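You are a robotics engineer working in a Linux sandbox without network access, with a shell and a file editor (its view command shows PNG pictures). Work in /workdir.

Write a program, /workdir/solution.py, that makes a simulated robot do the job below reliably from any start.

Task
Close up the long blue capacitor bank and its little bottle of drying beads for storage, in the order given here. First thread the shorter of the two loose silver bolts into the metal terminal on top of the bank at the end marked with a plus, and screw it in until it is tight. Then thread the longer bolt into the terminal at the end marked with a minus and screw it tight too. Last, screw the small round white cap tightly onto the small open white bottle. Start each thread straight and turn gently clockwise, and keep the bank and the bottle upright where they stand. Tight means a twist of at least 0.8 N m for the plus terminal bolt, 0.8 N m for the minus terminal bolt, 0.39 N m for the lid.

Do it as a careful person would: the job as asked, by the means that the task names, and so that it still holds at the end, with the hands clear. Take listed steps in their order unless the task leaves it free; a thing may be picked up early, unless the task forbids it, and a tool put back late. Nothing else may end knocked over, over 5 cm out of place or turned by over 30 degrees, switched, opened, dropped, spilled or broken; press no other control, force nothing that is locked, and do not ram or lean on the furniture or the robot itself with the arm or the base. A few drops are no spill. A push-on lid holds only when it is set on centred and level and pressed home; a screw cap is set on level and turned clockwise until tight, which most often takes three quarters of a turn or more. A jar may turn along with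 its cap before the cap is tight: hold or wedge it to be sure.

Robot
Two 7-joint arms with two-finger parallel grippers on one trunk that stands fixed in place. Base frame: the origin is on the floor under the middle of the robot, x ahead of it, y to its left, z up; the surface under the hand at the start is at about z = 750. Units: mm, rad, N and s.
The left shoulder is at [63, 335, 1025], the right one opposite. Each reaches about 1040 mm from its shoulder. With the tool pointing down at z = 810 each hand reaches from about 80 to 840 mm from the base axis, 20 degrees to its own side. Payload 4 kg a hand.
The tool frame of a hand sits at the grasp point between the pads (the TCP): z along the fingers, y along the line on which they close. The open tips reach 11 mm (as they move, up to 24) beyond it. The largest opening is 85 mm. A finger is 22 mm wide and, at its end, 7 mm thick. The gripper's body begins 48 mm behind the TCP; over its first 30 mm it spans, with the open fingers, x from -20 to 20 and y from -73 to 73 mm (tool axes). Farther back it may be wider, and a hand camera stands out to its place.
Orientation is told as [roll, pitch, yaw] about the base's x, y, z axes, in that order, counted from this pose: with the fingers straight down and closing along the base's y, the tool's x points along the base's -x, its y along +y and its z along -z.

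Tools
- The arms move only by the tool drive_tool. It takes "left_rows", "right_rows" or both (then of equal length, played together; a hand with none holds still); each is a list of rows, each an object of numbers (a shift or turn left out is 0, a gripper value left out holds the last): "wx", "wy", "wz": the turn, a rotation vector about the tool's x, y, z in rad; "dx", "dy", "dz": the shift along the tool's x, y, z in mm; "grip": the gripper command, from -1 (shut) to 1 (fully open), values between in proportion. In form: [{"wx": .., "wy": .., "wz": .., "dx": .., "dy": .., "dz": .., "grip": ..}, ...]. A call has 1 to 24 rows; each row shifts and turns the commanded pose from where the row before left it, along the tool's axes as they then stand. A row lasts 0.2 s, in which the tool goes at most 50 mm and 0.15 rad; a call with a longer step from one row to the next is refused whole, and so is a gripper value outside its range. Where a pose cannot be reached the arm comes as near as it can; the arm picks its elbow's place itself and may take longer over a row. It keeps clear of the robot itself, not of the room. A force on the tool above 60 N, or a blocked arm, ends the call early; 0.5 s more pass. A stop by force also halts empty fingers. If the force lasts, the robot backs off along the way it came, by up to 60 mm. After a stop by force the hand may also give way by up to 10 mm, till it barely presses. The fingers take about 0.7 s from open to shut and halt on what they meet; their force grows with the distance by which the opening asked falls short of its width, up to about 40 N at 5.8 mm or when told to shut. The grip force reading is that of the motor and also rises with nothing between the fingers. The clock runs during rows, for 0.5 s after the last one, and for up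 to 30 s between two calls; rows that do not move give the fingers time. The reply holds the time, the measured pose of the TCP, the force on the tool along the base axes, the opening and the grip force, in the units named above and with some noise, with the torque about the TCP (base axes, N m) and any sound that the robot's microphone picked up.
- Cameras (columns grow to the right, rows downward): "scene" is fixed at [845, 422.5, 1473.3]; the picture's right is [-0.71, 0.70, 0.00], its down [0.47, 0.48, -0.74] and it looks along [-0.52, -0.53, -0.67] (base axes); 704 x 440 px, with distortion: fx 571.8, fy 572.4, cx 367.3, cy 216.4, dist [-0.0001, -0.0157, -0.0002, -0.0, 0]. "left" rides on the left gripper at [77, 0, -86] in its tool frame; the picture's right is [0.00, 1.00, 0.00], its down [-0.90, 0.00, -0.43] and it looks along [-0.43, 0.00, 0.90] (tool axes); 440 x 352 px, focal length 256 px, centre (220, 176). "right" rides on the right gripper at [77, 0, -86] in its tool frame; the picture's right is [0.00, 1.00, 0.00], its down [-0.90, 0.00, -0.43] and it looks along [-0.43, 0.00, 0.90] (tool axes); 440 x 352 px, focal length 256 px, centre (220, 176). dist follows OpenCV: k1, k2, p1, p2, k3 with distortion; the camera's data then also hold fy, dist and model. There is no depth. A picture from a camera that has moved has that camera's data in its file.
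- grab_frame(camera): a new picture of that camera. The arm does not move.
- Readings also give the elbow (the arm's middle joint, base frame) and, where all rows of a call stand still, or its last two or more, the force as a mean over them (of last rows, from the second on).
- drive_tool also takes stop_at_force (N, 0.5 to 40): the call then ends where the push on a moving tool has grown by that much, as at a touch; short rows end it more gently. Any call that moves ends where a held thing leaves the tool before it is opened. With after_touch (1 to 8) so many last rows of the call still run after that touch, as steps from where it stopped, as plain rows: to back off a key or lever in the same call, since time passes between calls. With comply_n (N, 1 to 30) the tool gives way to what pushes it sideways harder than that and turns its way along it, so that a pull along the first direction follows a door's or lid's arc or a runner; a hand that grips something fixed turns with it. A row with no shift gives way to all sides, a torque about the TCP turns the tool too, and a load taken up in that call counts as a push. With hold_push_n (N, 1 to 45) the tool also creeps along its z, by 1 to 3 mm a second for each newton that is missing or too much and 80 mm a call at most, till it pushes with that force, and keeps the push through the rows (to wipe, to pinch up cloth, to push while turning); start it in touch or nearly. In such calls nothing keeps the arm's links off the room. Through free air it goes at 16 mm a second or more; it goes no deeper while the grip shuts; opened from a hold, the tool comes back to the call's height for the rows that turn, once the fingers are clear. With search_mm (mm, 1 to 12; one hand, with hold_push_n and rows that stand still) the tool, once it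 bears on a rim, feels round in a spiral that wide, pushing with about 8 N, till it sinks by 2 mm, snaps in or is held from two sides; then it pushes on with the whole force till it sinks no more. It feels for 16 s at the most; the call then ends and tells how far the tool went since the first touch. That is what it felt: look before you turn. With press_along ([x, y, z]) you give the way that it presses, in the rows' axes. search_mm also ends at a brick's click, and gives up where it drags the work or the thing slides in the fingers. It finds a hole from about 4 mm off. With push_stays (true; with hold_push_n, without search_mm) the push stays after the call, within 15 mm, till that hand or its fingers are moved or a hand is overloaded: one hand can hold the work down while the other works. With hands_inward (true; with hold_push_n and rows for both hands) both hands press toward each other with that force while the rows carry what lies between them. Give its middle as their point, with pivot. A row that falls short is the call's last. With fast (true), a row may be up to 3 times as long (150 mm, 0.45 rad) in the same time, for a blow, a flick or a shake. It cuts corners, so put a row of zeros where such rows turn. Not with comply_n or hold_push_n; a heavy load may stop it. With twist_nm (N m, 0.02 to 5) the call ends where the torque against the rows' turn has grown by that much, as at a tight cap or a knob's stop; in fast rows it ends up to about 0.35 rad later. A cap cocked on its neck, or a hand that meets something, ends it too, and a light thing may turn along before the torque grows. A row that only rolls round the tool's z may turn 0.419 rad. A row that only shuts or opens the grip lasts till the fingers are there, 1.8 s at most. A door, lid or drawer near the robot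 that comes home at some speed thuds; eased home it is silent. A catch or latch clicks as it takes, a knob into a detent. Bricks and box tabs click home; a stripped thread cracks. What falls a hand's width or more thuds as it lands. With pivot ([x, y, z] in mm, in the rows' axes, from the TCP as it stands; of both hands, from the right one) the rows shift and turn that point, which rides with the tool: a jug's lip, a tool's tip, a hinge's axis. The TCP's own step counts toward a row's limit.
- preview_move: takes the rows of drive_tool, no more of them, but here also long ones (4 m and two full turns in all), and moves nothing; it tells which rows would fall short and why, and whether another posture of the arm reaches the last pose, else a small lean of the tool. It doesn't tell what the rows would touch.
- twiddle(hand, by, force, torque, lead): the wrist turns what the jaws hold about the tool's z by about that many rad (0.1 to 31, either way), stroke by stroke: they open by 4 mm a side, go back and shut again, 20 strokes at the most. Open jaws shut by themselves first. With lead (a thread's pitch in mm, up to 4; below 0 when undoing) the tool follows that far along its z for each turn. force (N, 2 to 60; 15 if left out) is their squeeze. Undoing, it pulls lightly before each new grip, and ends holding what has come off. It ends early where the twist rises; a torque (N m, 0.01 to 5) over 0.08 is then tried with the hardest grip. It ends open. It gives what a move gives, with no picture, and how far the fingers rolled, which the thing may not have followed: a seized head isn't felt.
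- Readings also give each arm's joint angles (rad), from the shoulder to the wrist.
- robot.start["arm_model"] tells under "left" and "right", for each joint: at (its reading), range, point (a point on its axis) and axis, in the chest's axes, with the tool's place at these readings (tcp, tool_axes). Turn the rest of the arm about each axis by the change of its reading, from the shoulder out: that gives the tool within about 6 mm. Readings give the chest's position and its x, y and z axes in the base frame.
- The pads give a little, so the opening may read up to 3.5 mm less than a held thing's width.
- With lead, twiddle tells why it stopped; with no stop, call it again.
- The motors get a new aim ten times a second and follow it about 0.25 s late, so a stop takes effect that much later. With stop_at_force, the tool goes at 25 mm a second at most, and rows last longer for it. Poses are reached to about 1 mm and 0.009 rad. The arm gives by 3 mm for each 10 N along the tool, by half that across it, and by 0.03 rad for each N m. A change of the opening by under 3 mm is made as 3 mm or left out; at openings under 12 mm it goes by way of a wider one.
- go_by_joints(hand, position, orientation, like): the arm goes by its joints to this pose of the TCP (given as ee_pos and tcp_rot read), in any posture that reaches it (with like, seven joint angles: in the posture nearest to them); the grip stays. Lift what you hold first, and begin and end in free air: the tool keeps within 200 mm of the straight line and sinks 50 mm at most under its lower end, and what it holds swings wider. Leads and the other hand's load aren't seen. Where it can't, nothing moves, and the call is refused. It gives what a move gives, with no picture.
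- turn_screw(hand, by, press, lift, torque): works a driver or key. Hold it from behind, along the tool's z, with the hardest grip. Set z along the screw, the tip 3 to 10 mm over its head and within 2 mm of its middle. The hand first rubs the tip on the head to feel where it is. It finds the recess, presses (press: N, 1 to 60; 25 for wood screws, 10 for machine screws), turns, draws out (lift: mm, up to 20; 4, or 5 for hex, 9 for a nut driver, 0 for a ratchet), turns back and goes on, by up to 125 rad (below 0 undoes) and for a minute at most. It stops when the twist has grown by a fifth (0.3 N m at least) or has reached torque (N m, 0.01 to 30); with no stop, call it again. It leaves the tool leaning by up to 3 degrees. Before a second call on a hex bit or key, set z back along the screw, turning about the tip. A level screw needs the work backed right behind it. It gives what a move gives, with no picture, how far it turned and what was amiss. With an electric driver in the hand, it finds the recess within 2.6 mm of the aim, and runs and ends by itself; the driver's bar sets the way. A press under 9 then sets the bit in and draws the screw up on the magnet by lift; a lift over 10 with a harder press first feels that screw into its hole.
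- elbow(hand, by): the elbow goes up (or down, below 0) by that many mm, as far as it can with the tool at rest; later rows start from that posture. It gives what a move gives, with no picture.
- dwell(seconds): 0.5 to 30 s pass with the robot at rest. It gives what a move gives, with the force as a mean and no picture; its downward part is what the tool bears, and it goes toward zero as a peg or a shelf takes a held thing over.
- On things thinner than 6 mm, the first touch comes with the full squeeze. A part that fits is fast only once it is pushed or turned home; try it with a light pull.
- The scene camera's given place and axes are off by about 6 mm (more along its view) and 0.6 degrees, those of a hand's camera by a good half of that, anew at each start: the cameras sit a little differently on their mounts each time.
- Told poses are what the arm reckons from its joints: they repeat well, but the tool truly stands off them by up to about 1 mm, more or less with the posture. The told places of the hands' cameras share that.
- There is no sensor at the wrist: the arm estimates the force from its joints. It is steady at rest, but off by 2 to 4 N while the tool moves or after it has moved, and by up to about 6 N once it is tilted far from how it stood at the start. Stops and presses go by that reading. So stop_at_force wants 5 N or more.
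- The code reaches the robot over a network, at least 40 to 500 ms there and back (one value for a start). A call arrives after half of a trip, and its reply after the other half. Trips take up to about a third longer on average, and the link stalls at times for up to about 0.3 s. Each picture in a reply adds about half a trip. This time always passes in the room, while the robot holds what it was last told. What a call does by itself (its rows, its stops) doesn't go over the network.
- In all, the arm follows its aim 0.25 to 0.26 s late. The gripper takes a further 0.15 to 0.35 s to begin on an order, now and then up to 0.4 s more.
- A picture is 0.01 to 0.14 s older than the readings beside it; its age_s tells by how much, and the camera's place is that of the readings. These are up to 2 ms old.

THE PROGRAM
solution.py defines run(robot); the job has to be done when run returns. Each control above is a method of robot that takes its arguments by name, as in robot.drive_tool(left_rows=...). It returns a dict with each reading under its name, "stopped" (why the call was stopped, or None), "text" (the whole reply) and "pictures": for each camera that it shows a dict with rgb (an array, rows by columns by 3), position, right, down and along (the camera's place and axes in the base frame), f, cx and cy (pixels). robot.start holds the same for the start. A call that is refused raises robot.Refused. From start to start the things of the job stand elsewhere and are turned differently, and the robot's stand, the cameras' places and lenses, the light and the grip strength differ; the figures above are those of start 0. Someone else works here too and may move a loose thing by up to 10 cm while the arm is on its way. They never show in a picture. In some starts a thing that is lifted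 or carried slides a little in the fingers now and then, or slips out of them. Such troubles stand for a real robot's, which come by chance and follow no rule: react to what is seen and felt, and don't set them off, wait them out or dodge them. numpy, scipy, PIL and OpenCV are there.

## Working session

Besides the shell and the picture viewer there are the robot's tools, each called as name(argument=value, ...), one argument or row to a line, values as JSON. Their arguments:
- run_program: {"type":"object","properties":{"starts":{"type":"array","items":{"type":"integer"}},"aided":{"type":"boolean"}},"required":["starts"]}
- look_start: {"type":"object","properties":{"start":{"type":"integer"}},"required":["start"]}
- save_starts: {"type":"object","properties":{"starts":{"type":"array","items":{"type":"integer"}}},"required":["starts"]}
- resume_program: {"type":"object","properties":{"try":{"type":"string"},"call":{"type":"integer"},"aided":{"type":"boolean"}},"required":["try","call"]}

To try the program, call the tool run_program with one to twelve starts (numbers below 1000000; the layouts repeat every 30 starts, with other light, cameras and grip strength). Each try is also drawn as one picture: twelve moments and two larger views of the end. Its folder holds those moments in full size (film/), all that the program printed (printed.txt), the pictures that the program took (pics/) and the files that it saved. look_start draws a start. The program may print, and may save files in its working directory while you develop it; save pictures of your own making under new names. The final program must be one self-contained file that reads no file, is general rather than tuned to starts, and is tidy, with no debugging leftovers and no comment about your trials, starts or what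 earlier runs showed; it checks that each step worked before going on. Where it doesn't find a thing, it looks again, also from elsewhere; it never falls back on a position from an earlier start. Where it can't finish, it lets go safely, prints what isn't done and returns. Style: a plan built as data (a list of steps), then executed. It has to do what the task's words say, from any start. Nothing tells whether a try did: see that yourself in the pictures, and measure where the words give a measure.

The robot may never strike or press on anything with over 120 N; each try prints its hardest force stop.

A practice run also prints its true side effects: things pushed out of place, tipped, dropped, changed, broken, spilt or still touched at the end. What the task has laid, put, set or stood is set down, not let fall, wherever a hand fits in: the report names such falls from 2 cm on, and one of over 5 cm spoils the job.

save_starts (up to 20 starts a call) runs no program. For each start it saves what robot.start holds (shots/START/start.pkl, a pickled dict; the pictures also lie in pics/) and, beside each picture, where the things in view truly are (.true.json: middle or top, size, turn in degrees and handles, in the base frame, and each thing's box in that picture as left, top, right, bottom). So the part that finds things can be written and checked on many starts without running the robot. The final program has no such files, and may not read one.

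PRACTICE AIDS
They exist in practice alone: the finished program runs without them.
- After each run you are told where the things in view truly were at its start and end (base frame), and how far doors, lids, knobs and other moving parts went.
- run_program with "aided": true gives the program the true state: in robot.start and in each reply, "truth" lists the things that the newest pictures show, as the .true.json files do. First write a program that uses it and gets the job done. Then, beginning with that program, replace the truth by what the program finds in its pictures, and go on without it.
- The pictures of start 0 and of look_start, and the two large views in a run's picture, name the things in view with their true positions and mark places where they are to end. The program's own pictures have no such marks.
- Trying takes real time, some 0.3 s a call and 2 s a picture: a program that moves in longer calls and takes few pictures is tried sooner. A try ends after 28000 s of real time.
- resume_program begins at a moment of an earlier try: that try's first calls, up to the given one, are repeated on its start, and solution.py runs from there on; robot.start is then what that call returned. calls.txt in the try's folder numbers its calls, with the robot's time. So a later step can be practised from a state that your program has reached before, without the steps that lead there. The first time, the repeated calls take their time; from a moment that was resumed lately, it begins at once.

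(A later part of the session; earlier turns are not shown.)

```bash
cd /workdir/dev && cat p_arm.py p_plan.py
```

```text
BODY_BALLS = np.array(
    [(0, 51, -62, 17), (0, -51, -62, 17), (0, 0, -62, 20), (0, 0, -125, 42), (80, 0, -100, 24), (0, 0, -175, 46), (55, 0, -160, 30)]
    + [(43 * np.cos(t), 43 * np.sin(t), -92, 11) for t in np.arange(12) * np.pi / 6])
JOINT_FREEDOM = np.array([1, 1, 0.1, 1, 1, 1, 1])


def off_line(points, start, end):
    """Level offset of points from the line between start and end."""
    along, offset = np.subtract(end, start)[:2], points[..., :2] - start[:2]
    return offset - np.clip(offset @ along / (along @ along + 1e-9), 0, 1)[..., None] * along


def beside(points, start, end):
    return np.linalg.norm(off_line(points, start, end), axis=-1)


def clearance(balls, posts, table=True):
    """Least gap between balls (x, y, z, radius) and upright posts and walls or the table."""
    gap = balls[..., 2] - (TABLE if table else -np.inf)
    for start, end, radius, top in posts:
        out, above = beside(balls, start, end) - radius, balls[..., 2] - top
        gap = np.minimum(gap, np.where((out > 0) & (above > 0), np.hypot(out, above), np.maximum(out, above)))
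    return (gap - balls[..., 3]).min(-1)


def hand_balls(position, axes, opening):
    """Balls that fill the hand: first four for the fingers, then the body with its camera."""
    fingers = [(0, side * (opening / 2 + out), z, 11) for side in (1, -1) for out, z in [(-2, 8), (19, -23)]]
    balls = np.r_[fingers, BODY_BALLS]
    centres = position[..., None, :] + balls[:, :3] @ np.swapaxes(axes, -1, -2)
    return np.concatenate([centres, np.broadcast_to(balls[:, 3:], centres.shape[:-1] + (1,))], -1)


def roll_pitch_yaw(axes):
    return Rotation.from_matrix(axes @ np.diag([-1.0, 1.0, -1.0])).as_euler("xyz").tolist()


def row(shift=(0, 0, 0), rotation=(0, 0, 0)):
    return dict(zip(("dx", "dy", "dz", "wx", "wy", "wz"), map(float, (*shift, *rotation))))


def grip_row(opening):
    return {"grip": float(np.clip(opening / 42.5 - 1, -1, 1))}


class Link:
    """The line to the robot, with the newest readings."""

    def __init__(self, robot):
        self.robot, self.readings = robot, robot.start

    def call(self, tool, **arguments):
        try:
            self.readings = getattr(self.robot, tool)(**arguments)
        except self.robot.Refused as reason:
            raise Setback(f"the robot refused: {reason}") from reason
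        return self.readings

    def drive(self, rows, **options):
        """Play rows ({arm: rows}); tells whether the call was stopped early."""
        count = max(map(len, rows.values()))
        for first in range(0, count, 24):
            part = {f"{arm.name}_rows": (own + [{}] * (count - len(own)))[first:first + 24] for arm, own in rows.items()}
            if self.call("drive_tool", **part, **options)["stopped"]:
                return True
        return False


class Arm:
    """One arm with its joint model, its gripper and its camera."""

    def __init__(self, link, name):
        self.link, self.name, self.camera_error, self.load = link, name, np.zeros(6), None
        start = link.robot.start
        model, chest, axes = start["arm_model"][name], np.array(start["chest position"]), np.array(start["chest axes"])
        self.rest, self.limits = np.array(model["at"]), np.array(model["range"]).T
        self.pivots, self.hinges = np.array(model["point"]) @ axes + chest, np.array(model["axis"]) @ axes
        self.rest_tcp, self.rest_axes = np.array(model["tcp"]) @ axes + chest, rigid(np.array(model["tool_axes"]) @ axes).T
        self.shoulder, self.spin = self.pivots[1], np.sign(self.hinges[6] @ self.rest_axes[:, 2])
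        berth = np.array([480.0, 1.75 * self.shoulder[1], SWING_HEIGHT])
        self.berth = berth, pointing(self.facing(berth))

    def read(self, what):
        return np.array(self.link.readings[f"{self.name}_{what}"], float)

    @property
    def position(self):
        return self.read("ee_pos")

    @property
    def axes(self):
        return Rotation.from_euler("xyz", self.read("tcp_rot")).as_matrix() @ np.diag([-1.0, 1.0, -1.0])

    @property
    def opening(self):
        return float(self.read("opening"))

    @property
    def hanging(self):
        """How far a held thing may reach below the fingertips, should it slide."""
        return self.load.hanging if self.load else 0.0

    def still_holds(self):
        return self.load is not None and self.opening > self.load.width - 5

    def check_load(self):
        if self.load and not self.still_holds():
            raise Setback(f"the {self.load.name} slipped from the fingers")

    def view(self):
        return View(self.link.robot.grab_frame(camera=self.name)["pictures"][self.name], self.camera_error)

    @property
    def angle(self):
        """The bearing of the camera's side of the hand."""
        return bearing(np.cross(self.axes[:, 1], -UP))

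    def twist(self, point):
        """The clockwise torque that the hand puts on what it holds, about the upright line through point."""
        return self.read("wrist_torque")[2] + np.cross(self.position - point, self.read("contact_force"))[2] / 1000

    def facing(self, point):
        return bearing(point - self.shoulder)

    def ease(self, position, axes):
        """Zero for a pose out of reach, else about one: less if the arm has to stretch or fold far."""
        stretch = np.linalg.norm(position - WRIST_BACK * axes[..., 2] - self.shoulder, axis=-1)
        return ramp(stretch, STRETCH[0], 300) * (stretch < STRETCH[1]) * (1 - 0.1 * ramp(stretch, 450, STRETCH[1]))

    def frames(self, joints):
        """TCP, tool axes, joint pivots and joint hinges for each row of joint angles."""
        rotation, shift, pivots, hinges = np.eye(3)[None], np.zeros((len(joints), 3)), [], []
        for pivot, hinge, angles in zip(self.pivots, self.hinges, (joints - self.rest).T):
            pivots.append(rotation @ pivot + shift)
            rotation = rotation @ turn(np.outer(angles, hinge))
            hinges.append(rotation @ hinge)
            shift = pivots[-1] - rotation @ pivot
        return rotation @ self.rest_tcp + shift, rotation @ self.rest_axes, np.stack(pivots, 1), np.stack(hinges, 1)

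    def solve(self, positions, axes, joints, rounds=40):
        """Joint angles that reach the poses from the given ones, and which of them do."""
        for _ in range(rounds):
            tcp, tool, pivots, hinges = self.frames(joints)
            error = np.c_[(positions - tcp) / 400, turn_of(axes @ np.swapaxes(tool, 1, 2))]
            moves = np.concatenate([np.cross(hinges, tcp[:, None] - pivots) / 400, hinges], -1) * JOINT_FREEDOM[:, None]
            step = (moves @ np.linalg.solve(np.swapaxes(moves, 1, 2) @ moves + 0.002 * np.eye(6), error[..., None]))[..., 0]
            step /= np.maximum(abs(step).max(1, keepdims=True) / 0.4, 1)
            joints = np.clip(joints + step * JOINT_FREEDOM, self.limits[0] + 0.04, self.limits[1] - 0.04)
        return joints, abs(error).max(1) < 0.004

    def follow(self, poses, scatter):
        """Joint angles along a series of poses, sought from a raised elbow, and which series are reached."""
        position, axes = poses[0]
        joints = scatter + [0, 0.6, 0, 1.6, 0, 0.6, 0]
        facing = self.facing(position - WRIST_BACK * axes[..., 2])
        joints[:, 0] -= self.spin * facing
        joints[:, 6] -= self.spin * wrap(bearing(np.cross(axes[..., 1], -UP)) - facing)
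        series, reached = [], True
        for pose in poses:
            joints, there = self.solve(*pose, joints)
            reached = reached & there & (abs(joints - series[-1]).max(1) < 1.8 if series else True)
            series.append(joints)
        return series, reached

    def slack(self, series):
        return np.min([np.minimum(joints - self.limits[0], self.limits[1] - joints).min(1) for joints in series], 0)

    def link_balls(self, joints):
        """Balls that fill the upper arm, the forearm and the wrist."""
        pivots = self.frames(joints)[2]
        centres = np.stack([pivots[:, i] + share * (pivots[:, j] - pivots[:, i])
                            for i, j, count in ((1, 3, 6), (3, 5, 5), (5, 6, 3)) for share in np.arange(count) / count][3:], 1)
        return np.concatenate([centres, np.full(centres.shape[:-1] + (1,), 50.0)], -1)

    def rows_to(self, position, axes, step=40.0):
        """Rows for a straight move; the wrist rolls the way that its last joint allows."""
        start, now = self.position, self.axes
        change = now.T @ axes
        roll = np.arctan2(change[1, 0] - change[0, 1], change[0, 0] + change[1, 1])
        swing = turn_of(change @ turn(-roll * UP))
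        last = self.read("joint angles")[6] + self.spin * (roll - now[2, 2] * wrap(self.facing(position) - self.facing(start)))
        roll += self.spin * (wrap(last) - last)
        count = int(max(np.linalg.norm(position - start) / step, np.hypot(roll, np.linalg.norm(swing)) / 0.14)) + 1
        path = [now @ turn(swing * i / count) @ turn(roll * UP * i / count) for i in range(count + 1)]
        return [row(a.T @ (position - start) / count, turn_of(a.T @ b)) for a, b in zip(path, path[1:])]

    def rows_about(self, point, angle, sink=0.0, step=0.14):
        """Rows that turn the tool clockwise about the upright line through point."""
        count = int(abs(angle) / step) + 1
        offset = self.position - point
        shift = turn(-angle / count * UP) @ offset - offset - sink / count * UP
        return [row(shift @ self.axes, -angle / count * UP @ self.axes)] * count

    def drive(self, rows, **options):
        return self.link.drive({self: rows}, **options)

    def move(self, position, axes=None, step=40.0, within=None, **options):
        """Go straight to a pose; with within, correct until the TCP is that near."""
        axes = self.axes if axes is None else axes
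        for _ in range(4):
            if self.drive(self.rows_to(position, axes, step) + [{}], **options):
                raise Setback(f"the {self.name} hand was {self.link.readings['stopped']}")
            miss = np.linalg.norm(self.position - position)
            if miss < (within or 4.0):
                break
        if miss > 8:
            raise OutOfReach(f"the {self.name} hand cannot reach {np.round(position)}")

    def touch_down(self, most, force=5.0):
        """Go down until the fingertips, or what they hold, meet something."""
        self.check_load()
        touched = self.drive([row(-UP @ self.axes)] * int(most), stop_at_force=force)
        self.check_load()
        if not touched:
            raise Setback(f"the {self.name} hand met nothing on its way down")

    def rise(self, height):
        count = int(height / 10) + 1
        self.drive([row(height / count * UP @ self.axes)] * count + [{}])

    def grip(self, opening):
        self.drive([grip_row(opening), {}, {}])
        return self.opening

    def take(self, what, width, tolerance=2.5):
        if abs(self.grip(0) - width) > tolerance:
            raise Setback(f"the {self.name} hand missed the {what}")

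    def let_go(self):
        self.load = None
        if self.read("grasp_force") > 5 or self.opening < 5:
            self.grip(self.opening + 14)

    def swing_to(self, position, axes, joints):
        """Change over to a planned posture in free air; tells whether the robot did."""
        try:
            self.link.call("go_by_joints", hand=self.name, position=position.tolist(),
                           orientation=roll_pitch_yaw(axes), like=joints.tolist())
        except Setback:
            return False
        return np.linalg.norm(self.position - position) < 15

    def swing_upright(self, position, axes):
        """Go to a pose in free air with the elbow raised, where all joints have room."""
        joints = self.follow([(position[None], axes[None])], np.zeros((1, 7)))[0][0][0]
        if abs(joints - self.read("joint angles")).max() < 0.9 or not self.swing_to(position, axes, joints):
            self.move(position, axes)

Load = collections.namedtuple("Load", "name width centre hanging origin")
Reach = collections.namedtuple("Reach", "merit arm offset axes dip depth")
Lean = collections.namedtuple("Lean", "dip stroke favour")
Hold = collections.namedtuple("Hold", "dip past low swing opening passing")
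Turning = collections.namedtuple("Turning", "first stroke dip favour")
Stance = collections.namedtuple("Stance", "merit holder turner hold angle joints turning gateway")

HAND_COLUMN = np.array([(0, 0, 0, 40), (0, 0, 100, 105), (0, 0, 200, 70), (0, 0, WRIST_BACK, 60)])
LEANS = [Lean(QUARTER, np.pi, 1.0)] + [Lean(QUARTER - lean, 2 * np.pi / 3, 0.9 - 0.5 * lean) for lean in (0.15, 0.3, 0.45, 0.6)]
GRIP_DEPTHS = [(24.0, 1.0), (16.0, 0.5), (8.0, 0.2)]
WASHER_HOLDS = [(Hold(dip=np.radians(10), past=6.0, low=BANK_TOP + 1, swing=swing, opening=40.0, passing=TABLE + 200), liking)
                for swing, liking in [(0.46, 1.0), (0.37, 0.2), (0.25, 0.04)]]
BOTTLE_HOLD = Hold(dip=np.radians(10), past=10.0, low=TABLE + 27, swing=0.0, opening=51.0, passing=TABLE + 230)
WASHER_WAYS = [(hold, [Turning(first, hold.swing, dip, favour * liking) for first in (QUARTER, -QUARTER)
                       for dip, favour in [(QUARTER, 1.0), (QUARTER - 0.1, 0.5)]]) for hold, liking in WASHER_HOLDS]
CAP_TURNINGS = [Turning(first, stroke, QUARTER, favour * (1 - 0.1 * abs(first - stroke / 2)))
                for stroke, favour in [(QUARTER, 1.0), (QUARTER / 2, 0.6)]
                for first in np.linspace(stroke - 2.2, 2.2, 9)]


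def side_pose(point, angle, hold, back=0.0, lift=0.0):
    """Pose of a nearly level hand whose lowest pad corner lies a little past the axis at point."""
    axes = pointing(angle, hold.dip)
    corner = at_height(point, hold.low + lift) + (hold.past - back) * heading(angle)
    return corner - axes @ [-PAD_HALF_WIDTH, 0, FINGERTIP], axes


def tips_at(point, angle, dip=QUARTER):
    """Pose of a hand from above whose shut fingertips are at point."""
    axes = pointing(angle, dip)
    return point - FINGERTIP * axes[..., 2], axes


def gap_between(balls, others):
    offsets = balls[..., :, None, :3] - others[..., None, :, :3]
    return (np.linalg.norm(offsets, axis=-1) - balls[..., :, None, 3] - others[..., None, :, 3]).min((-1, -2))


def reach_down(arm, posts, place, rise, depth, dip, opening):
    """The roomiest way to bring the pads, to a depth, round a point that is rise above place, with place in sight."""
    aside = np.radians(np.arange(-150, 151, 10))
    axes = pointing(arm.facing(place) + aside, dip)
    offsets = rise * UP + (depth - FINGERTIP) * axes[..., 2]
    room = clearance(hand_balls(place + offsets, axes, opening), posts, table=False)
    sight_line = place + np.linspace(0, 1, 9)[:, None] * (offsets + axes @ CAMERA + (depth + 15) * UP)[:, None]
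    in_sight = clearance(np.pad(sight_line, [(0, 0), (0, 0), (0, 1)]), posts, table=False)
    merits = ramp(room, 0, 15) * ramp(in_sight, 4, 14) * (1 - 0.05 * abs(aside)) * (1 + 0.1 * ramp(room, 15, 40))
    merits *= arm.ease(place + offsets, axes) * arm.ease(at_height(place, TABLE + 230), axes)
    best = merits.argmax()
    return Reach(merits[best], arm, offsets[best], axes[best], dip, depth)


def leans(arms, point):
    """Merit, arm and lean of each way to turn something from above with the fingertips at point."""
    return [(lean.favour * arm.ease(*tips_at(point, arm.facing(point) + np.array([0, lean.stroke / 2]), lean.dip)).min(), arm, lean)
            for arm in arms for lean in LEANS]


def gateway(turner, point, angle, height, obstacles):
    """Merit and place of the better spot beside the holding hand by which the upper one comes and goes."""
    found = []
    for side in (QUARTER, -QUARTER):
        place = at_height(point + 130 * heading(angle + side), height)
        path = np.pad(np.linspace(turner.berth[0], place, 12), [(0, 0), (0, 1)])
        gap = gap_between(np.vstack(path[:, None] + HAND_COLUMN), obstacles)
        found.append((ramp(gap, 0, 30) * turner.ease(place, pointing(0.0)) * (1 - apart(place, turner.berth[0]) / 1e4), place))
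    return max(found, key=by_score)


def side_holds(holder, posts, point, hold):
    """Merit, bearing and first posture of each way to hold from the side, with balls for its arm and hand."""
    angles = np.repeat(np.arange(60) * np.pi / 30, 12)
    scatter = np.random.default_rng(0).uniform(-1, 1, (len(angles), 7)) * [0.6, 0.3, 1.2, 0.2, 2.5, 1.5, 2.5]
    poses = [side_pose(point, angles, hold, BACK_OFF, SWING_HEIGHT - hold.low), side_pose(point, angles, hold, BACK_OFF),
             side_pose(point, angles, hold), side_pose(point, angles - hold.swing, hold)]
    joints, reached = holder.follow(poses, scatter)
    links = np.stack([holder.link_balls(posture) for posture in joints], 1)
    hands = np.stack([hand_balls(*pose, hold.opening) for pose in poses], 1)
    resting = 4 if hold.low > BANK_TOP else 0
    merits = np.clip([reached, clearance(hands[..., resting:, :], posts, table=False).min(1) / 8,
                      clearance(links, posts).min(1) / 50, holder.slack(joints) / 0.4,
                      ramp(holder.frames(joints[2])[2][:, 3, 2], TABLE + 150, TABLE + 450)], 0, 1).prod(0)
    best = (np.argsort(-merits.reshape(60, -1), 1)[:, :3] + 12 * np.arange(60)[:, None]).ravel()
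    return [(merits[i], angles[i], joints[0][i], links[i, 2:], hands[i, 2]) for i in best if merits[i] > 0.01]


def top_holds(turner, posts, point, dip):
    """Merit of reaching point from above at each of 60 bearings, with balls for the arm and the hand."""
    bearings = np.arange(60) * np.pi / 30
    pose = tips_at(np.tile(point, (60, 1)), bearings, dip)
    (joints,), reached = turner.follow([pose], np.zeros((60, 7)))
    hands, links = hand_balls(*pose, 40.0), turner.link_balls(joints)
    room = clearance(hands[:, 4 if point[2] > BANK_TOP else 0:], posts, table=False)
    reached = reached * turner.ease(at_height(point, max(point[2], TABLE + 160)), pose[1])
    return reached * ramp(abs(wrap(bearings - turner.facing(point))), 3.0, 2.0) * ramp(room, 0, 8), links, hands


def stances(arms, posts, point, hold, turnings, liking=np.ones_like):
    """Ways for one hand to hold from the side while the other turns from above at point, best first."""
    found = []
    for holder, turner in (arms, arms[::-1]):
        above = {dip: top_holds(turner, posts, point, dip) for dip in {turning.dip for turning in turnings}}
        for merit, angle, joints, links, hand in side_holds(holder, posts, point, hold):
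            passage, spot = gateway(turner, point, angle, hold.passing, np.vstack([*links, hand, [*(point + 45 * UP), 20]]))
            for turning in turnings:
                ease, upper_links, upper_hand = above[turning.dip]
                swept = np.rint((angle + turning.first - np.linspace(0, turning.stroke, 9)) * 30 / np.pi).astype(int) % 60
                upper = np.r_[upper_links[swept[4]], upper_hand[swept[4]]]
                between = min(gap_between(links, upper).min(), gap_between(hand, upper_links[swept[4]]))
                total = merit * passage * turning.favour * ease[swept].min() * ramp(between, 0, 70) * liking(angle)
                found.append(Stance(total, holder, turner, hold, angle, joints, turning, spot))
    return sorted((stance for stance in found if stance.merit > 0.002), key=lambda stance: -stance.merit)
```

```bash
cd /workdir/dev && cat p_table.py d_truth.py
```

```text
class Table:
    """What is known of the things on the table, and how the arms get about among them and look at them."""

    def __init__(self, robot):
        self.link = Link(robot)
        self.arms = Arm(self.link, "left"), Arm(self.link, "right")
        self.places, self.mounted, self.clutter, self.pictures, self.surveys = {}, {}, [], [], 0

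    def other(self, arm):
        return self.arms[arm is self.arms[0]]

    def posts(self, without=()):
        """What stands on the table, as upright posts and walls: start, end, radius, top."""
        sizes = {name: (WASHER_RADIUS, length - WASHER_UP) for name, length in BOLT_LENGTH.items()}
        sizes.update(cap=(CAP_RADIUS, 0.0), bottle=(BOTTLE_AXES[0], 10.0))
        places = {**self.places, **{name: self.places[base] + WASHER_UP * UP for name, base in self.mounted.items()}}
        posts = [(places[name], places[name], radius, places[name][2] + rise)
                 for name, (radius, rise) in sizes.items() if name in places and name not in without]
        if "plus" in places:
            posts.append((places["plus"], places["minus"], BANK_RADIUS, TERMINAL_Z))
        return posts + ([] if "clutter" in without else [(point, point, 8.0, TABLE + 110) for point in self.clutter])

    def floor(self, start, end):
        """The lowest TCP height at which an empty upright hand passes from start to end."""
        path = np.linspace(start, end, 20)
        tops = [top for a, b, radius, top in self.posts() if beside(path, a, b).min() < radius + 110]
        return max(tops + [TABLE + 70 if "plus" in self.places else TERMINAL_Z]) + FINGERTIP + 12

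    def travel(self, arm, position, axes, **options):
        """Up, across and down."""
        height = self.floor(arm.position, position) + arm.hanging
        if arm.position[2] < height - 3:
            arm.move(at_height(arm.position, height))
        if position[2] < height - 3:
            arm.move(at_height(position, height), axes)
        arm.move(position, axes, **options)

    def park(self, arm):
        if apart(arm.position, arm.berth[0]) > 20:
            with contextlib.suppress(OutOfReach):
                self.travel(arm, *arm.berth)
            arm.swing_upright(*arm.berth)

    def views(self):
        return [View(picture, arm.camera_error) for arm, picture in self.pictures]

    def look(self, arm):
        """A new view, kept for the search for things."""
        view = arm.view()
        self.pictures.append((arm, view.picture))
        return view

    def look_closely(self, point, slant=0.28):
        """Two views of point from just above it, from either side; beside the bank they run along its wall."""
        arm = min(self.arms, key=lambda arm: apart(arm.shoulder, point))
        self.park(self.other(arm))
        away, views = off_line(point, self.places["plus"], self.places["minus"]), []
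        angle = bearing(away) if BANK_RADIUS < np.linalg.norm(away) < 160 else arm.facing(point)
        height = self.floor(point, point) + 25
        for side in (-1, 1):
            axes = pointing(angle + side * QUARTER)
            place = at_height(point + (slant * (height - CAMERA[2] - TABLE) - CAMERA[0]) * axes[:, 0], height)
            place += min(0, FARTHEST_LOOK - apart(place, arm.shoulder)) * heading(arm.facing(place))
            self.travel(arm, place, axes)
            views.append(self.look(arm))
        return views

    def sight(self, views, what, guess, search, *half_axes):
        """Centre and turn of a round or oval thing that should be near guess."""
        fits = [fit_outline(view, guess, search, *half_axes) for view in views]
        for centre, angle, quality in fits: say("  sight", what, centre, "off", (centre - guess)[:2], np.degrees(angle), quality)  #D
        fits = [(centre, np.exp(2j * angle)) for centre, angle, quality in fits if quality > 0.3]
        if not fits:
            raise Setback(f"the {what} is not where it was")
        centres, turns = zip(*fits)
        return np.mean(centres, 0), np.angle(sum(turns)) / 2

    def survey(self):
        """Take pictures from high above; each further survey takes them from other places."""
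        self.pictures = []
        if not self.surveys:
            for arm in self.arms:
                self.pictures.append((arm, self.link.robot.start["pictures"][arm.name]))
                arm.swing_upright(*arm.berth)
        shift = min(self.surveys, 1) * heading(2.4 * self.surveys)
        self.surveys += 1
        for arm, outlooks in zip(self.arms, OUTLOOKS):
            self.park(self.other(arm))
            for x, y, degrees in outlooks:
                with contextlib.suppress(OutOfReach):
                    self.travel(arm, [x, y, SWING_HEIGHT + 10] + 40 * shift, pointing(np.radians(degrees) + 0.5 * shift[1]))
                self.look(arm)

    def find_cap(self):
        """Find the cap on the table or, once it has been handled, on the bottle."""
        views = self.views()
        score, place = max(candidates(views, "cap") + [(0.0, None)], key=by_score)
        say("  cap", score, place)  #D
        if score > 0.35:
            self.places["cap"] = place
            self.mounted.pop("cap", None)
        elif "cap" not in self.mounted:
            if "bottle" not in self.places or support(views, "capped bottle", at_height(self.places["bottle"], CAPPED_Z)) < 0.25:
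                raise Setback("the cap is not to be seen")
            self.mounted["cap"] = "bottle"

    def calibrate(self, hand):
        """Find how a hand's camera sits on its mount by looking at the cap from six sides."""
        arm = self.arms[hand == "right"]
        self.park(self.other(arm))
        cap, views, centres = self.places["cap"], [], []
        for side, back, aside, rise in [(1, 60, 0, 120), (1, 10, -60, 0), (1, 10, 60, 0), (-1, 10, -60, 0), (-1, 10, 60, 0), (-1, 60, 0, 120)]:
            axes = pointing(arm.facing(cap) + side * QUARTER)
            self.travel(arm, at_height(cap - axes @ [back, aside, 0], self.floor(cap, cap) + rise), axes)
            views.append(self.look(arm))
            centres.append(self.sight(views[-1:], "cap", cap, 25, CAP_RADIUS)[0])
        error, cap, misfit = mount_error(views, centres)
        say("CAL", hand, error * [1, 1, 1, 1000, 1000, 1000], cap, misfit)  #D
        if misfit > 1.0:
            raise Setback("the sightings of the cap disagree")
        arm.camera_error, self.places["cap"] = error, cap

    def find_bank(self):
        """Find both terminals; once their signs are known, each keeps the name of the nearer old place."""
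        views, known = self.views(), [self.places[end] for end in ("plus", "minus") if end in self.places]
        found = candidates(views, "terminal") + (candidates(views, "washer") if known else [])
        say("  bank", [(round(float(s), 2), p.round().tolist()) for s, p in found if s > 0.12])  #D
        pairs = [(one * two, a, b) for one, a in found for two, b in found
                 if min(one, two) > 0.15 and abs(apart(a, b) - TERMINAL_SPAN) < 8
                 and (not known or apart(a, known[0]) < apart(b, known[0]))]
        if pairs:
            ends = max(pairs, key=by_score)[1:]
            if not known or max(map(apart, ends, known)) > 4:
                self.places["plus"], self.places["minus"] = (at_height(end, TERMINAL_Z) for end in ends)
        elif not any(score > 0.3 and apart(place, end) < 4 for score, place in found for end in known):
            raise Setback("the bank's terminals are not to be seen")

    def read_signs(self):
        ends = [self.places["plus"], self.places["minus"]]
        bars = [cross_bar(self.look_closely(end), end, other) for end, other in (ends, ends[::-1])]
        say("  signs", np.array(bars))  #D
        if max(bars) < 0.35 or min(bars) > 0.5 * max(bars):
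            raise Setback("the signs on the bank cannot be told apart")
        self.places["plus"], self.places["minus"] = ends if bars[0] > bars[1] else ends[::-1]

    def find_bottle(self):
        kind = "capped bottle" if "cap" in self.mounted else "bottle"
        known = [at_height(self.places["bottle"], KINDS[kind][1])] if "bottle" in self.places else []
        for place in [place for _, place in candidates(self.views(), kind)[:3]] + known:
            score = support(self.look_closely(place), kind, place)
            say("  " + kind, place, score)  #D
            if score > 0.15:
                self.places["bottle"] = at_height(place, MOUTH_Z)
                return
        raise Setback("the bottle is not to be seen")

    def standing_bolt(self, bolt):
        """Where the washer of a bolt is that stands on the table."""
        views, length = self.views(), BOLT_LENGTH[bolt]
        taken = [self.places[name] for name in ("cap", "bottle") if name in self.places]
        places = [place for place in spots(views, "bolt") if all(apart(place, other) > 28 for other in taken)]
        found = sorted((standing_match(views, place, length) for place in places), key=by_score, reverse=True)
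        for score, place, _ in found[:3]:
            if score > 0.12:
                views = self.look_closely(place, SLANT)
                matches = {name: standing_match(views, place, size) for name, size in BOLT_LENGTH.items()}
                say("  " + bolt, score, place, {k: round(float(v[0]), 2) for k, v in matches.items()})  #D
                if matches[bolt][0] >= max(0.25, *map(by_score, matches.values())):
                    return at_height(matches[bolt][1], TABLE + WASHER_UP)
        return None

    def bolt_on_bank(self):
        """Where the washer of a loose bolt is that has come to stand on top of the bank."""
        plus, minus = self.places["plus"], self.places["minus"]
        taken = [self.places[base] for base in self.mounted.values()]
        found = [place for score, place in candidates(self.views(), "washer")
                 if score > 0.12 and beside(place, plus, minus) < BANK_RADIUS and all(apart(place, other) > 20 for other in taken)]
        for place in found[:3]:
            on_terminal = min(apart(place, plus), apart(place, minus)) < TERMINAL_RADIUS + 3
            washer, views = at_height(place, (TERMINAL_Z if on_terminal else BANK_TOP) + WASHER_UP), self.look_closely(place)
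            fits = [fit_outline(view, washer, 8, WASHER_RADIUS) for view in views]
            say("  on bank", washer, [(c.round(1).tolist(), round(float(q), 2)) for c, _, q in fits], support(views, "washer", place))  #D
            if min(quality for _, _, quality in fits) > 0.4 and apart(fits[0][0], fits[1][0]) < 4:
                return (fits[0][0] + fits[1][0]) / 2
        return None

    def find_bolt(self, bolt):
        if bolt not in self.mounted:
            self.places.pop(bolt, None)
            for search in (functools.partial(self.standing_bolt, bolt), self.bolt_on_bank):
                if (place := search()) is not None:
                    self.places[bolt] = place
                    return
            raise Setback(f"the {bolt} is not to be seen")

    def find_clutter(self):
        points = other_things(self.views(), self.places.get("cap", self.places["bottle"]))
        for start, end, radius, _ in self.posts(["clutter"]):
            points = points[beside(points, start, end) > radius + 42]
        self.clutter = list(points)
        say("  clutter", len(points), {k: v.round(1).tolist() for k, v in self.places.items()})  #D
import pickle
LOG=open('log.txt','w') if __name__!='lib' else None
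def truth_places(job):
    T={}
    for t in job.link.robot.start.get('truth',[]): T[t['name']]=t
    for o in job.raw:
        for t in o.get('truth',[]): T[t['name']]=t
    b=T['supercapacitor bank']; u=heading(np.radians(b['yaw'])); c=np.array(b['centre'])
    job.places={'plus':at_height(c-159.2*u,893),'minus':at_height(c+166.8*u,893),'short bolt':at_height(T['plus terminal bolt']['centre'],759.3),'long bolt':at_height(T['minus terminal bolt']['centre'],759.3),'cap':at_height(T['lid']['centre'],762),'bottle':at_height(T['silica gel bottle']['centre'],814)}
    return T
def hook(job,robot):
    job.raw=[]; g=robot.grab_frame
    class P:
        def __getattr__(s,k): return getattr(robot,k)
        def grab_frame(s,camera):
            o=g(camera=camera); job.raw.append(o); return o
    job.link.robot=P()
    c=job.link.call; f=open('trace.txt','w')
    def call(tool,**k):
        o=c(tool,**k)
        for h in ('left','right'):
            if h+'_rows' in k or k.get('hand')==h:
                print(o['t'],tool[:5],h[0],len(k.get(h+'_rows',[])),o[h+'_ee_pos'],np.round(np.degrees(o[h+'_tcp_rot'])).astype(int).tolist(),np.round(o[h+'_joint angles'],1).tolist(),'el',np.round(o[h+'_elbow']).astype(int).tolist(),'F',o[h+'_contact_force'],o[h+'_opening'],(o['stopped'] or '')[:90],extra(o) or '',file=f,flush=True)
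        return o
    job.link.call=call
def st(arm,tag): say(tag,arm.position,'yaw',np.degrees(arm.read('tcp_rot')),'F',arm.read('contact_force'),'T',arm.read('wrist_torque'),arm.opening,(arm.link.readings['stopped'] or '')[:20], extra(arm.link.readings))
def extra(o): return [l for l in o['text'].split('\n') if l and not l.startswith(('left_','right_','chest','t:','left joints allow','right joints allow','stopped'))]
def tr(job,cam,*names):
    o=job.link.robot.grab_frame(camera=cam)
    for t in o.get('truth',[]):
        if any(n in t['name'] for n in names): say('      truth',t['name'],t['centre'],t.get('yaw'),t.get('tilt'))
def verbose(job,*arms):
    c=job.link.call
    def call(tool,**k):
        o=c(tool,**k)
        for a in arms: st(a,'    . '+a.name[0])
        return o
    job.link.call=call

def say(*a):
    print(*[np.round(x, 2).tolist() if isinstance(x, np.ndarray) else round(float(x), 2) if isinstance(x, float) else x for x in a], file=LOG, flush=True)
def yaws(job, arm):
    if 'truth' not in job.link.robot.start: return np.zeros(5)
    names=['plus terminal bolt','minus terminal bolt','supercapacitor bank','lid','silica gel bottle']
    T={t['name']:t for t in job.link.robot.grab_frame(camera=arm.name).get('truth',[])}
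    return np.array([T[n]['yaw'] if n in T else np.nan for n in names])

SHOTS=[]
def keep(job,arm,label,**more):
    o=job.link.robot.grab_frame(camera=arm.name); p=dict(o['pictures'][arm.name])
    p['png']=cv2.imencode('.png',np.asarray(p.pop('rgb')))[1]
    T={t['name']:t for t in o.get('truth',[])}
    SHOTS.append(dict(label=label,picture=p,error=arm.camera_error,position=arm.position,axes=arm.axes,truth=T,arm=arm.name,centre=arm.load and arm.load.centre,**more))
    pickle.dump(SHOTS,open('data.pkl','wb'))
    return T
```

```bash
cd /workdir/dev && cat p_job.py
```

```text
def peak(twists):
    """The greatest mean of three readings in a row."""
    return np.convolve(twists, np.ones(3) / 3).max()


def ring(radius):
    return list(radius * heading(np.arange(6) * np.pi / 3))


class Job(Table):
    """The work of the hands."""

    def __init__(self, robot):
        super().__init__(robot)
        self.stance, self.lean, self.bottle_lie = None, None, 0.0

    def carrier(self):
        return next(arm for arm in self.arms if arm.load)

    def reach(self, arm, name, *how):
        """The best way for an arm to reach down to a thing; a way that comes near the clutter counts for less."""
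        clear, close = (reach_down(arm, self.posts(without), self.places[name], *how) for without in ([name], [name, "clutter"]))
        return max(clear, close._replace(merit=0.1 * close.merit), key=by_score)

    def pick(self, name, radius, width, hanging, reach):
        """Take a thing from above, after two looks at its round top or washer."""
        arm, axes, place = reach.arm, reach.axes, self.places[name]
        say("  pick", name, arm.name, reach.merit, "angle", np.degrees(bearing(axes[:, 0])), "dip", np.degrees(reach.dip), reach.depth)  #D
        self.park(self.other(arm))
        arm.grip(width + 17)
        self.travel(arm, place + reach.offset + (reach.depth + 47) * UP, axes, within=1.5)
        place = self.sight([arm.view()], name, place, 14, radius)[0]
        arm.move(place + reach.offset + (reach.depth + 15) * UP, axes, within=0.5)
        self.places[name] = place = self.sight([arm.view()], name, place, 4, radius)[0]
        arm.move(place + reach.offset, axes, step=5, within=0.5, stop_at_force=10)
        arm.take(name, width)
        st(arm, "  gripped")  #D
        arm.load = Load(name, width, (self.places.pop(name) - arm.position) @ arm.axes, hanging, (arm.position, axes))
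        arm.rise(25)
        arm.check_load()

    def put_back(self, arm):
        position, axes = arm.load.origin
        with contextlib.suppress(Setback):
            self.travel(arm, position + 30 * UP, axes)
        arm.touch_down(arm.position[2] - TABLE)

    def bolt_leans(self, bolt, terminal):
        found = [way for way in leans(self.arms, self.places[terminal] + (BOLT_LENGTH[bolt] + 12) * UP) if way[0] > 0]
        if not found:
            raise Hopeless(f"the {terminal} terminal is out of reach")
        return found

    def pick_bolt(self, bolt, terminal):
        """Take a bolt by the flange under its head, well down the pads, leaning where reach or room call for it."""
        if bolt in self.mounted:
            return
        flange = BOLT_LENGTH[bolt] - FLANGE_DOWN
        ways = [(merit * liking * reach.merit, reach, lean) for merit, arm, lean in self.bolt_leans(bolt, terminal)
                for depth, liking in GRIP_DEPTHS for reach in [self.reach(arm, bolt, flange - WASHER_UP, depth, lean.dip, 34)]]
        merit, reach, self.lean = max(ways, key=by_score)
        if not merit:
            raise Setback(f"there is no room to take the {bolt}")
        self.pick(bolt, WASHER_RADIUS, 2 * FLANGE_RADIUS, flange, reach)

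    def start_bolt(self, bolt, terminal):
        """Stand the bolt on its hole and turn it until it catches; the height at which it touches tells if it has slid."""
        if bolt in self.mounted:
            return
        arm, hole, stroke = self.carrier(), self.places[terminal], self.lean.stroke
        angle = arm.facing(hole) + stroke / 2
        hover, axes = tips_at(hole + (arm.hanging + 12) * UP - 25 * heading(angle), angle, self.lean.dip)
        washer = axes @ arm.load.centre
        for offset in [0 * UP] * 3 + ring(1.8):
            self.travel(arm, hover, axes, within=1.5)
            self.places[terminal] = hole = self.sight([arm.view()], "terminal", hole, 14, TERMINAL_RADIUS)[0]
            arm.move(at_height(hole + offset - washer, TERMINAL_Z + WASHER_UP + 15 - washer[2]), axes, within=0.7, stop_at_force=10)
            arm.touch_down(24, force=7)
            slid = arm.position[2] + washer[2] - TERMINAL_Z - WASHER_UP
            st(arm, f"  touch slid {slid:.1f}")  #D
            tr(self, arm.name, terminal + " terminal bolt")  #D
            washer[2] -= slid
            if abs(slid) < 1.5 and self.catch_thread(arm, hole + offset, stroke):
                self.mounted[bolt] = terminal
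                return
            arm.rise(4)
            arm.move(at_height(hole + 10 * heading(angle) - washer, arm.position[2]), axes, within=1.0)
            ahead = rim_ahead(arm.view(), arm.position + washer, heading(angle))
            say("  ahead", ahead)  #D
            keep(self, arm, "ahead", washer=washer.copy(), angle=angle)  #D
            if ahead is None:
                raise Setback(f"the {bolt} is askew in the fingers")
            washer += ahead * heading(angle)
        raise Setback("the thread did not catch")

    def catch_thread(self, arm, hole, stroke):
        """Turn the bolt gently under a light push, and let go if it then withstands a pull."""
        arm.drive(arm.rows_about(hole, stroke), hold_push_n=6, press_along=(-UP @ arm.axes).tolist())
        height = arm.position[2]
        st(arm, "  turned")  #D
        arm.drive([row(UP @ arm.axes)] * 9 + [{}])
        st(arm, "  pulled")  #D
        arm.check_load()
        if arm.position[2] > height + 2.5:
            return False
        arm.drive([row(-5 * UP @ arm.axes), {}])
        arm.let_go()
        return True

    def run_down(self, bolt, terminal):
        """Turn a started bolt by its flange, stroke by stroke; once it is seated the fingers slide round it."""
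        _, arm, lean = max(self.bolt_leans(bolt, terminal), key=by_score)
        hole = self.places[terminal]
        axes = pointing(arm.facing(hole) + lean.stroke / 2, lean.dip)
        position = hole + (BOLT_LENGTH[bolt] - THREAD_DEPTH - FLANGE_DOWN) * UP + (7 - FINGERTIP) * axes[:, 2]
        say("  lean", arm.name, np.degrees(lean.dip))  #D
        self.park(self.other(arm))
        arm.grip(31)
        self.travel(arm, position + 28 * UP, axes, within=1.0)
        arm.move(position, axes, step=5, stop_at_force=10)
        for _ in range(round(2 * np.pi / lean.stroke * (THREAD_DEPTH / PITCH + 0.5))):
            arm.move(position, axes, within=0.7)
            arm.take(bolt, 2 * FLANGE_RADIUS)
            if arm.drive(arm.rows_about(hole, lean.stroke, PITCH * lean.stroke / (2 * np.pi))):
                raise Setback("the hand was stopped while it turned")
            st(arm, f"  stroke tw {arm.twist(hole):.2f} {yaws(self, arm)[:3]}")  #D
            arm.grip(31)
        arm.rise(35)
        self.places[terminal] = at_height(self.sight([arm.view()], "washer", at_height(hole, SEAT_Z), 6, WASHER_RADIUS)[0], TERMINAL_Z)

    def take_stance(self, point, without, ways, liking=np.ones_like):
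        """Choose how both hands work at point, and swing the holding one in, a little short of it."""
        for ignored in (without, without + ["clutter"]):
            posts = self.posts(ignored) + TRUNK
            found = [stance for hold, turnings in ways for stance in stances(self.arms, posts, point, hold, turnings, liking)]
            for stance in sorted(found, key=by_score, reverse=True)[:12]:
                holder, hold = stance.holder, stance.hold
                self.park(stance.turner)
                self.park(holder)
                holder.grip(hold.opening)
                say("  stance", stance.merit, holder.name, np.degrees(stance.angle), np.degrees(np.array(stance.turning[:3])), stance.joints, stance.gateway)  #D
                if holder.swing_to(*side_pose(point, stance.angle, hold, BACK_OFF, SWING_HEIGHT - hold.low), stance.joints):
                    self.stance = stance, point
                    holder.move(*side_pose(point, stance.angle, hold, BACK_OFF, 70))
                    holder.move(*side_pose(point, stance.angle, hold, BACK_OFF, 12), stop_at_force=15)
                    return stance
        raise Setback("the arms find no way to work there together")

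    def bring_turner(self, opening):
        """Bring the upper hand in past the holding one, to above the work; gives its axes."""
        stance, point = self.stance
        above, axes = tips_at(at_height(point, stance.hold.passing - FINGERTIP), stance.angle + stance.turning.first, stance.turning.dip)
        stance.turner.grip(opening)
        stance.turner.move(stance.gateway, axes)
        stance.turner.move(above, axes)
        return axes

    def leave_stance(self):
        (stance, point), self.stance = self.stance, None
        holder, turner = stance.holder, stance.turner
        for arm in (turner, holder):
            arm.let_go()
        with contextlib.suppress(Setback):
            if apart(turner.position, point) < 100:
                turner.move(at_height(turner.position, stance.hold.passing))
                turner.move(stance.gateway)
            self.park(turner)
        holder.grip(stance.hold.opening)
        holder.move(side_pose(point, holder.angle, stance.hold, BACK_OFF, 12)[0])
        holder.move(at_height(holder.position, SWING_HEIGHT))
        holder.swing_upright(*holder.berth)

    def turn_stepwise(self, centres, gauge, steps, enough=np.inf):
        """Turn hands clockwise about their centres in small steps; gives what gauge reads after each."""
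        twists = []
        while len(twists) < steps and peak(twists + [0]) < enough:
            if self.link.drive({arm: arm.rows_about(centre, 0.04, step=0.021) + [{}] * 3 for arm, centre in centres.items()}):
                raise Setback("a hand was stopped while it tightened")
            twists.append(gauge())
        say("   twists", np.array(twists), "peak", peak(twists), [float(arm.read("grasp_force")) for arm in self.arms], yaws(self, self.stance[0].turner))  #D
        return twists

    def tighten_bolt(self, bolt, terminal):
        """One hand's grip is too weak for the twist, so both take the washer, from the side and from above, and turn it."""
        washer = at_height(self.places[terminal], SEAT_Z)
        stance = self.take_stance(at_height(washer, BANK_TOP + 1), [bolt], WASHER_WAYS)
        holder, turner, hold = stance.holder, stance.turner, stance.hold
        holder.move(*side_pose(washer, stance.angle, hold, 30, 12), within=1.0)
        centre = self.sight([holder.view()], "washer", washer, 5, WASHER_RADIUS)[0]
        holder.move(*side_pose(centre, stance.angle, hold, 0, 5), step=12, within=0.6, stop_at_force=10)
        holder.touch_down(20)
        holder.rise(1)
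        st(holder, "  side touch")  #D
        axes = self.bring_turner(hold.opening)
        turner.move(at_height(washer, BANK_TOP + 40) - FINGERTIP * axes[:, 2], axes, within=1.0, stop_at_force=10)
        turner.move(at_height(washer, BANK_TOP + 10) - FINGERTIP * axes[:, 2], axes, within=0.5, stop_at_force=10)
        turner.touch_down(24)
        turner.rise(1)
        st(turner, "  top touch")  #D
        twist = self.twist_washer({holder: centre, turner: washer}, hold)
        self.leave_stance()
        if twist < 0.55:
            raise Setback(f"the {bolt} still turns freely")
        if twist < BOLT_TWIST:
            print(f"The {bolt} is as tight as both hands can turn it, but they felt only {twist:.2f} N m.")

    def twist_washer(self, centres, hold):
        """Turn with both hands, pass by pass, until the twist is ample or grows no more; gives the twist reached."""
        angles, steps, peaks, idle = {arm: arm.angle for arm in centres}, int(hold.swing / 0.04), [], 0.0

        def sweep(enough=np.inf):
            twists = self.turn_stepwise(centres, lambda: sum(arm.twist(centre) for arm, centre in centres.items()) - idle, steps, enough)
            self.link.drive({arm: [grip_row(hold.opening), {}, {}] for arm in centres})
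            self.link.drive({arm: arm.rows_about(centre, wrap(arm.angle - angles[arm])) + [{}] for arm, centre in centres.items()})
            return twists

        idle, ample = np.mean(sweep()), 1.45 * BOLT_TWIST
        for _ in range(6):
            for arm in centres:
                arm.take("washer", 2 * WASHER_RADIUS)
            peaks.append(peak(sweep(ample)))
            if max(peaks) >= ample or (max(peaks) > BOLT_TWIST + 0.1 and sum(twist > 0.55 for twist in peaks) >= 3):
                break
        return max(peaks)

    def pick_cap(self):
        """Note how the bottle stands, and take the cap with the arm that reaches both best."""
        if "cap" in self.mounted:
            return
        mouth = self.places["bottle"]
        self.places["bottle"], self.bottle_lie = self.sight(self.look_closely(mouth), "bottle", mouth, 12, *MOUTH_AXES)
        ways = [(reach.merit * self.over_bottle(arm).merit, reach) for arm in self.arms
                for reach in [self.reach(arm, "cap", 0, CAP_HEIGHT - 2, QUARTER, 48)]]
        merit, reach = max(ways, key=by_score)
        if not merit:
            raise Setback("neither arm reaches both the cap and the bottle")
        self.pick("cap", CAP_RADIUS, 2 * CAP_RADIUS, CAP_HEIGHT, reach)

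    def over_bottle(self, arm):
        return self.reach(arm, "bottle", CAPPED_Z - MOUTH_Z, CAP_HEIGHT - 2, QUARTER, 45)

    def set_cap(self):
        """Set the cap level on the neck; the height at which it touches tells whether it sits over the rim or on it."""
        if "cap" in self.mounted:
            return
        arm, mouth = self.carrier(), self.places["bottle"]
        axes = self.over_bottle(arm).axes
        self.travel(arm, mouth + (CAP_HEIGHT + 62) * UP - axes @ arm.load.centre, axes, within=1.5)
        views = [arm.view()]
        self.places["bottle"] = mouth = self.sight(views, "bottle", mouth, 10, *MOUTH_AXES)[0]
        cap = self.sight(views, "cap", arm.position + arm.axes @ arm.load.centre, 8, CAP_RADIUS)[0] - arm.position
        arm.move(mouth + (CAP_HEIGHT + 12) * UP - cap, axes, within=1.0, stop_at_force=15)
        for offset in [0 * UP, *ring(1.0), *ring(2.0), *ring(3.2)]:
            arm.move(mouth + offset + (CAP_HEIGHT + 3) * UP - cap, axes, step=5, within=0.5)
            arm.touch_down(22)
            st(arm, f"  cap top {arm.position[2] + cap[2]:.1f} off {(arm.position + cap - mouth)[:2].round(1)}")  #D
            if arm.position[2] + cap[2] < CAPPED_Z + 2:
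                arm.let_go()
                self.mounted["cap"] = "bottle"
                arm.rise(25)
                tr(self, arm.name, "lid", "bottle")  #D
                return
            arm.rise(3)
        raise Setback("the cap does not go over the neck")

    def bottle_askew(self, angle):
        """How far the bottle's long axis is turned from a holding hand's bearing."""
        return wrap(2 * (self.bottle_lie - angle)) / 2

    def hold_bottle(self):
        """Hold the bottle from the side, best so that its oval body wedges against the cap's turn, and come down round the cap."""
        def liking(angle):
            return 0.2 + 0.8 * ramp(abs(self.bottle_askew(angle - 0.44)), 1.05, 0.7)

        cap = at_height(self.places["bottle"], CAPPED_Z)
        stance = self.take_stance(at_height(cap, MOUTH_Z - 5), ["bottle", "cap"], [(BOTTLE_HOLD, CAP_TURNINGS)], liking)
        holder, turner, hold = stance.holder, stance.turner, stance.hold
        holder.move(*side_pose(cap, stance.angle, hold, 45, 12), within=1.0, stop_at_force=15)
        self.sight([holder.view()], "cap", cap, 8, CAP_RADIUS)
        holder.move(*side_pose(cap, stance.angle, hold), step=12, within=0.6, stop_at_force=10)
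        holder.take("bottle", sum(BOTTLE_AXES), 10)
        st(holder, f"  side grip, askew {np.degrees(self.bottle_askew(stance.angle)):.0f}")  #D
        axes = self.bring_turner(46)
        turner.move(cap + (FINGERTIP + 30) * UP, axes, within=1.0)
        cap = self.sight([turner.view()], "cap", cap, 8, CAP_RADIUS)[0]
        self.places["bottle"] = at_height(cap, MOUTH_Z)
        tr(self, turner.name, "lid", "bottle")  #D
        turner.move(cap + (FINGERTIP - CAP_HEIGHT + 2.5) * UP, axes, step=10, within=0.5, stop_at_force=10)

    def screw_cap(self):
        """Turn the cap in strokes until it resists, then in small steps until it is tight."""
        stance, mouth = self.stance[0], self.places["bottle"]
        holder, turner, axes, idle = stance.holder, stance.turner, stance.turner.axes, 0.0

        def gauge():
            return (2 * turner.twist(mouth) - holder.twist(mouth)) / 3 - idle

        def regrip():
            turner.grip(44)
            turner.move(at_height(mouth, turner.position[2]), axes, within=0.7)
            turner.take("cap", 2 * CAP_RADIUS)

        idle = np.mean(self.turn_stepwise({turner: mouth}, gauge, 6))
        for _ in range(round(6 * np.pi / stance.turning.stroke)):
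            regrip()
            stopped = turner.drive(turner.rows_about(mouth, stance.turning.stroke, step=0.1) + [{}], hold_push_n=6, twist_nm=0.3)
            st(turner, f"  cap tw {gauge():.2f} {holder.opening} {yaws(self, turner)[3:]}")  #D
            if stopped or gauge() > 0.3:
                regrip()
                if peak(self.turn_stepwise({turner: mouth}, gauge, 14, 1.45 * CAP_TWIST)) > 1.15 * CAP_TWIST:
                    break
        else:
            raise Setback("the cap does not get tight")
        self.square_bottle()
        self.leave_stance()

    def square_bottle(self):
        """Turn the bottle back by its cap if it went round in the holding hand, whose opening tells by how much."""
        stance, (long, short) = self.stance[0], BOTTLE_AXES
        before = self.bottle_askew(stance.angle)
        askew = np.arcsin(np.sqrt(ramp(((stance.holder.opening + 0.7) / 2) ** 2, short ** 2, long ** 2)))
        turned = (np.copysign(askew * (askew > 0.25), before) - before + 2.4) % np.pi - 2.4
        stance.holder.grip(stance.hold.opening)
        if abs(turned) > 0.25:
            stance.turner.drive(stance.turner.rows_about(self.places["bottle"], turned, step=0.05) + [{}])
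        say("  bottle turned", np.degrees(turned), yaws(self, stance.turner)[3:])  #D

    def back_off(self):
        """After a setback: put back what is carried, let go, and bring both hands clear."""
        for arm in self.arms:
            if arm.still_holds():
                with contextlib.suppress(Setback):
                    self.put_back(arm)
            arm.let_go()
        if self.stance:
            with contextlib.suppress(Setback):
                self.leave_stance()
        for arm in sorted(self.arms, key=lambda arm: arm.position[2], reverse=True):
            with contextlib.suppress(Setback):
                self.park(arm)


Step = collections.namedtuple("Step", "stage words action things", defaults=[()])

PLAN = [
    Step("search", "look over the table", Job.survey),
    Step("search", "find the cap", Job.find_cap),
    Step("left camera", "calibrate the left camera", Job.calibrate, ("left",)),
    Step("right camera", "calibrate the right camera", Job.calibrate, ("right",)),
    Step("search", "find the bank", Job.find_bank),
    Step("signs", "read the signs on the bank", Job.read_signs),
    Step("search", "find the bottle", Job.find_bottle),
    Step("search", "find the long bolt", Job.find_bolt, ("long bolt",)),
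    Step("search", "find the short bolt", Job.find_bolt, ("short bolt",)),
    Step("search", "note what else is on the table", Job.find_clutter),
    Step("plus", "pick up the short bolt", Job.pick_bolt, ("short bolt", "plus")),
    Step("plus", "thread the short bolt into the plus terminal", Job.start_bolt, ("short bolt", "plus")),
    Step("plus", "screw the short bolt in", Job.run_down, ("short bolt", "plus")),
    Step("plus", "tighten the short bolt", Job.tighten_bolt, ("short bolt", "plus")),
    Step("minus", "pick up the long bolt", Job.pick_bolt, ("long bolt", "minus")),
    Step("minus", "thread the long bolt into the minus terminal", Job.start_bolt, ("long bolt", "minus")),
    Step("minus", "screw the long bolt in", Job.run_down, ("long bolt", "minus")),
    Step("minus", "tighten the long bolt", Job.tighten_bolt, ("long bolt", "minus")),
    Step("cap", "pick up the cap", Job.pick_cap),
    Step("cap", "set the cap on the bottle", Job.set_cap),
    Step("cap", "take hold of the bottle", Job.hold_bottle),
    Step("cap", "screw the cap tight", Job.screw_cap),
]


def run(robot):
    """Work through the plan; a setback calls for a new search and for the steps of its own stage again."""
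    job, done, setbacks = Job(robot), set(), collections.Counter()
    hook(job, robot)  #D
    while len(done) < len(PLAN):
        step = next(step for step in PLAN if step not in done)
        say("STEP", job.link.readings["t"], step.words)  #D
        try:
            step.action(job, *step.things)
            done.add(step)
        except Setback as trouble:
            print(f"Could not {step.words}: {trouble}.")
            say("SETBACK", trouble)  #D
            job.back_off()
            setbacks[step] += 1
            if setbacks[step] == TRIES or isinstance(trouble, Hopeless):
                left = [other.words for other in PLAN[PLAN.index(step):] if other not in done]
                print(f"Not done: {'; '.join(left)}.")
                return
            done -= {other for other in PLAN if other.stage in ("search", step.stage)}
    print("Both bolts and the cap are screwed on.")
```

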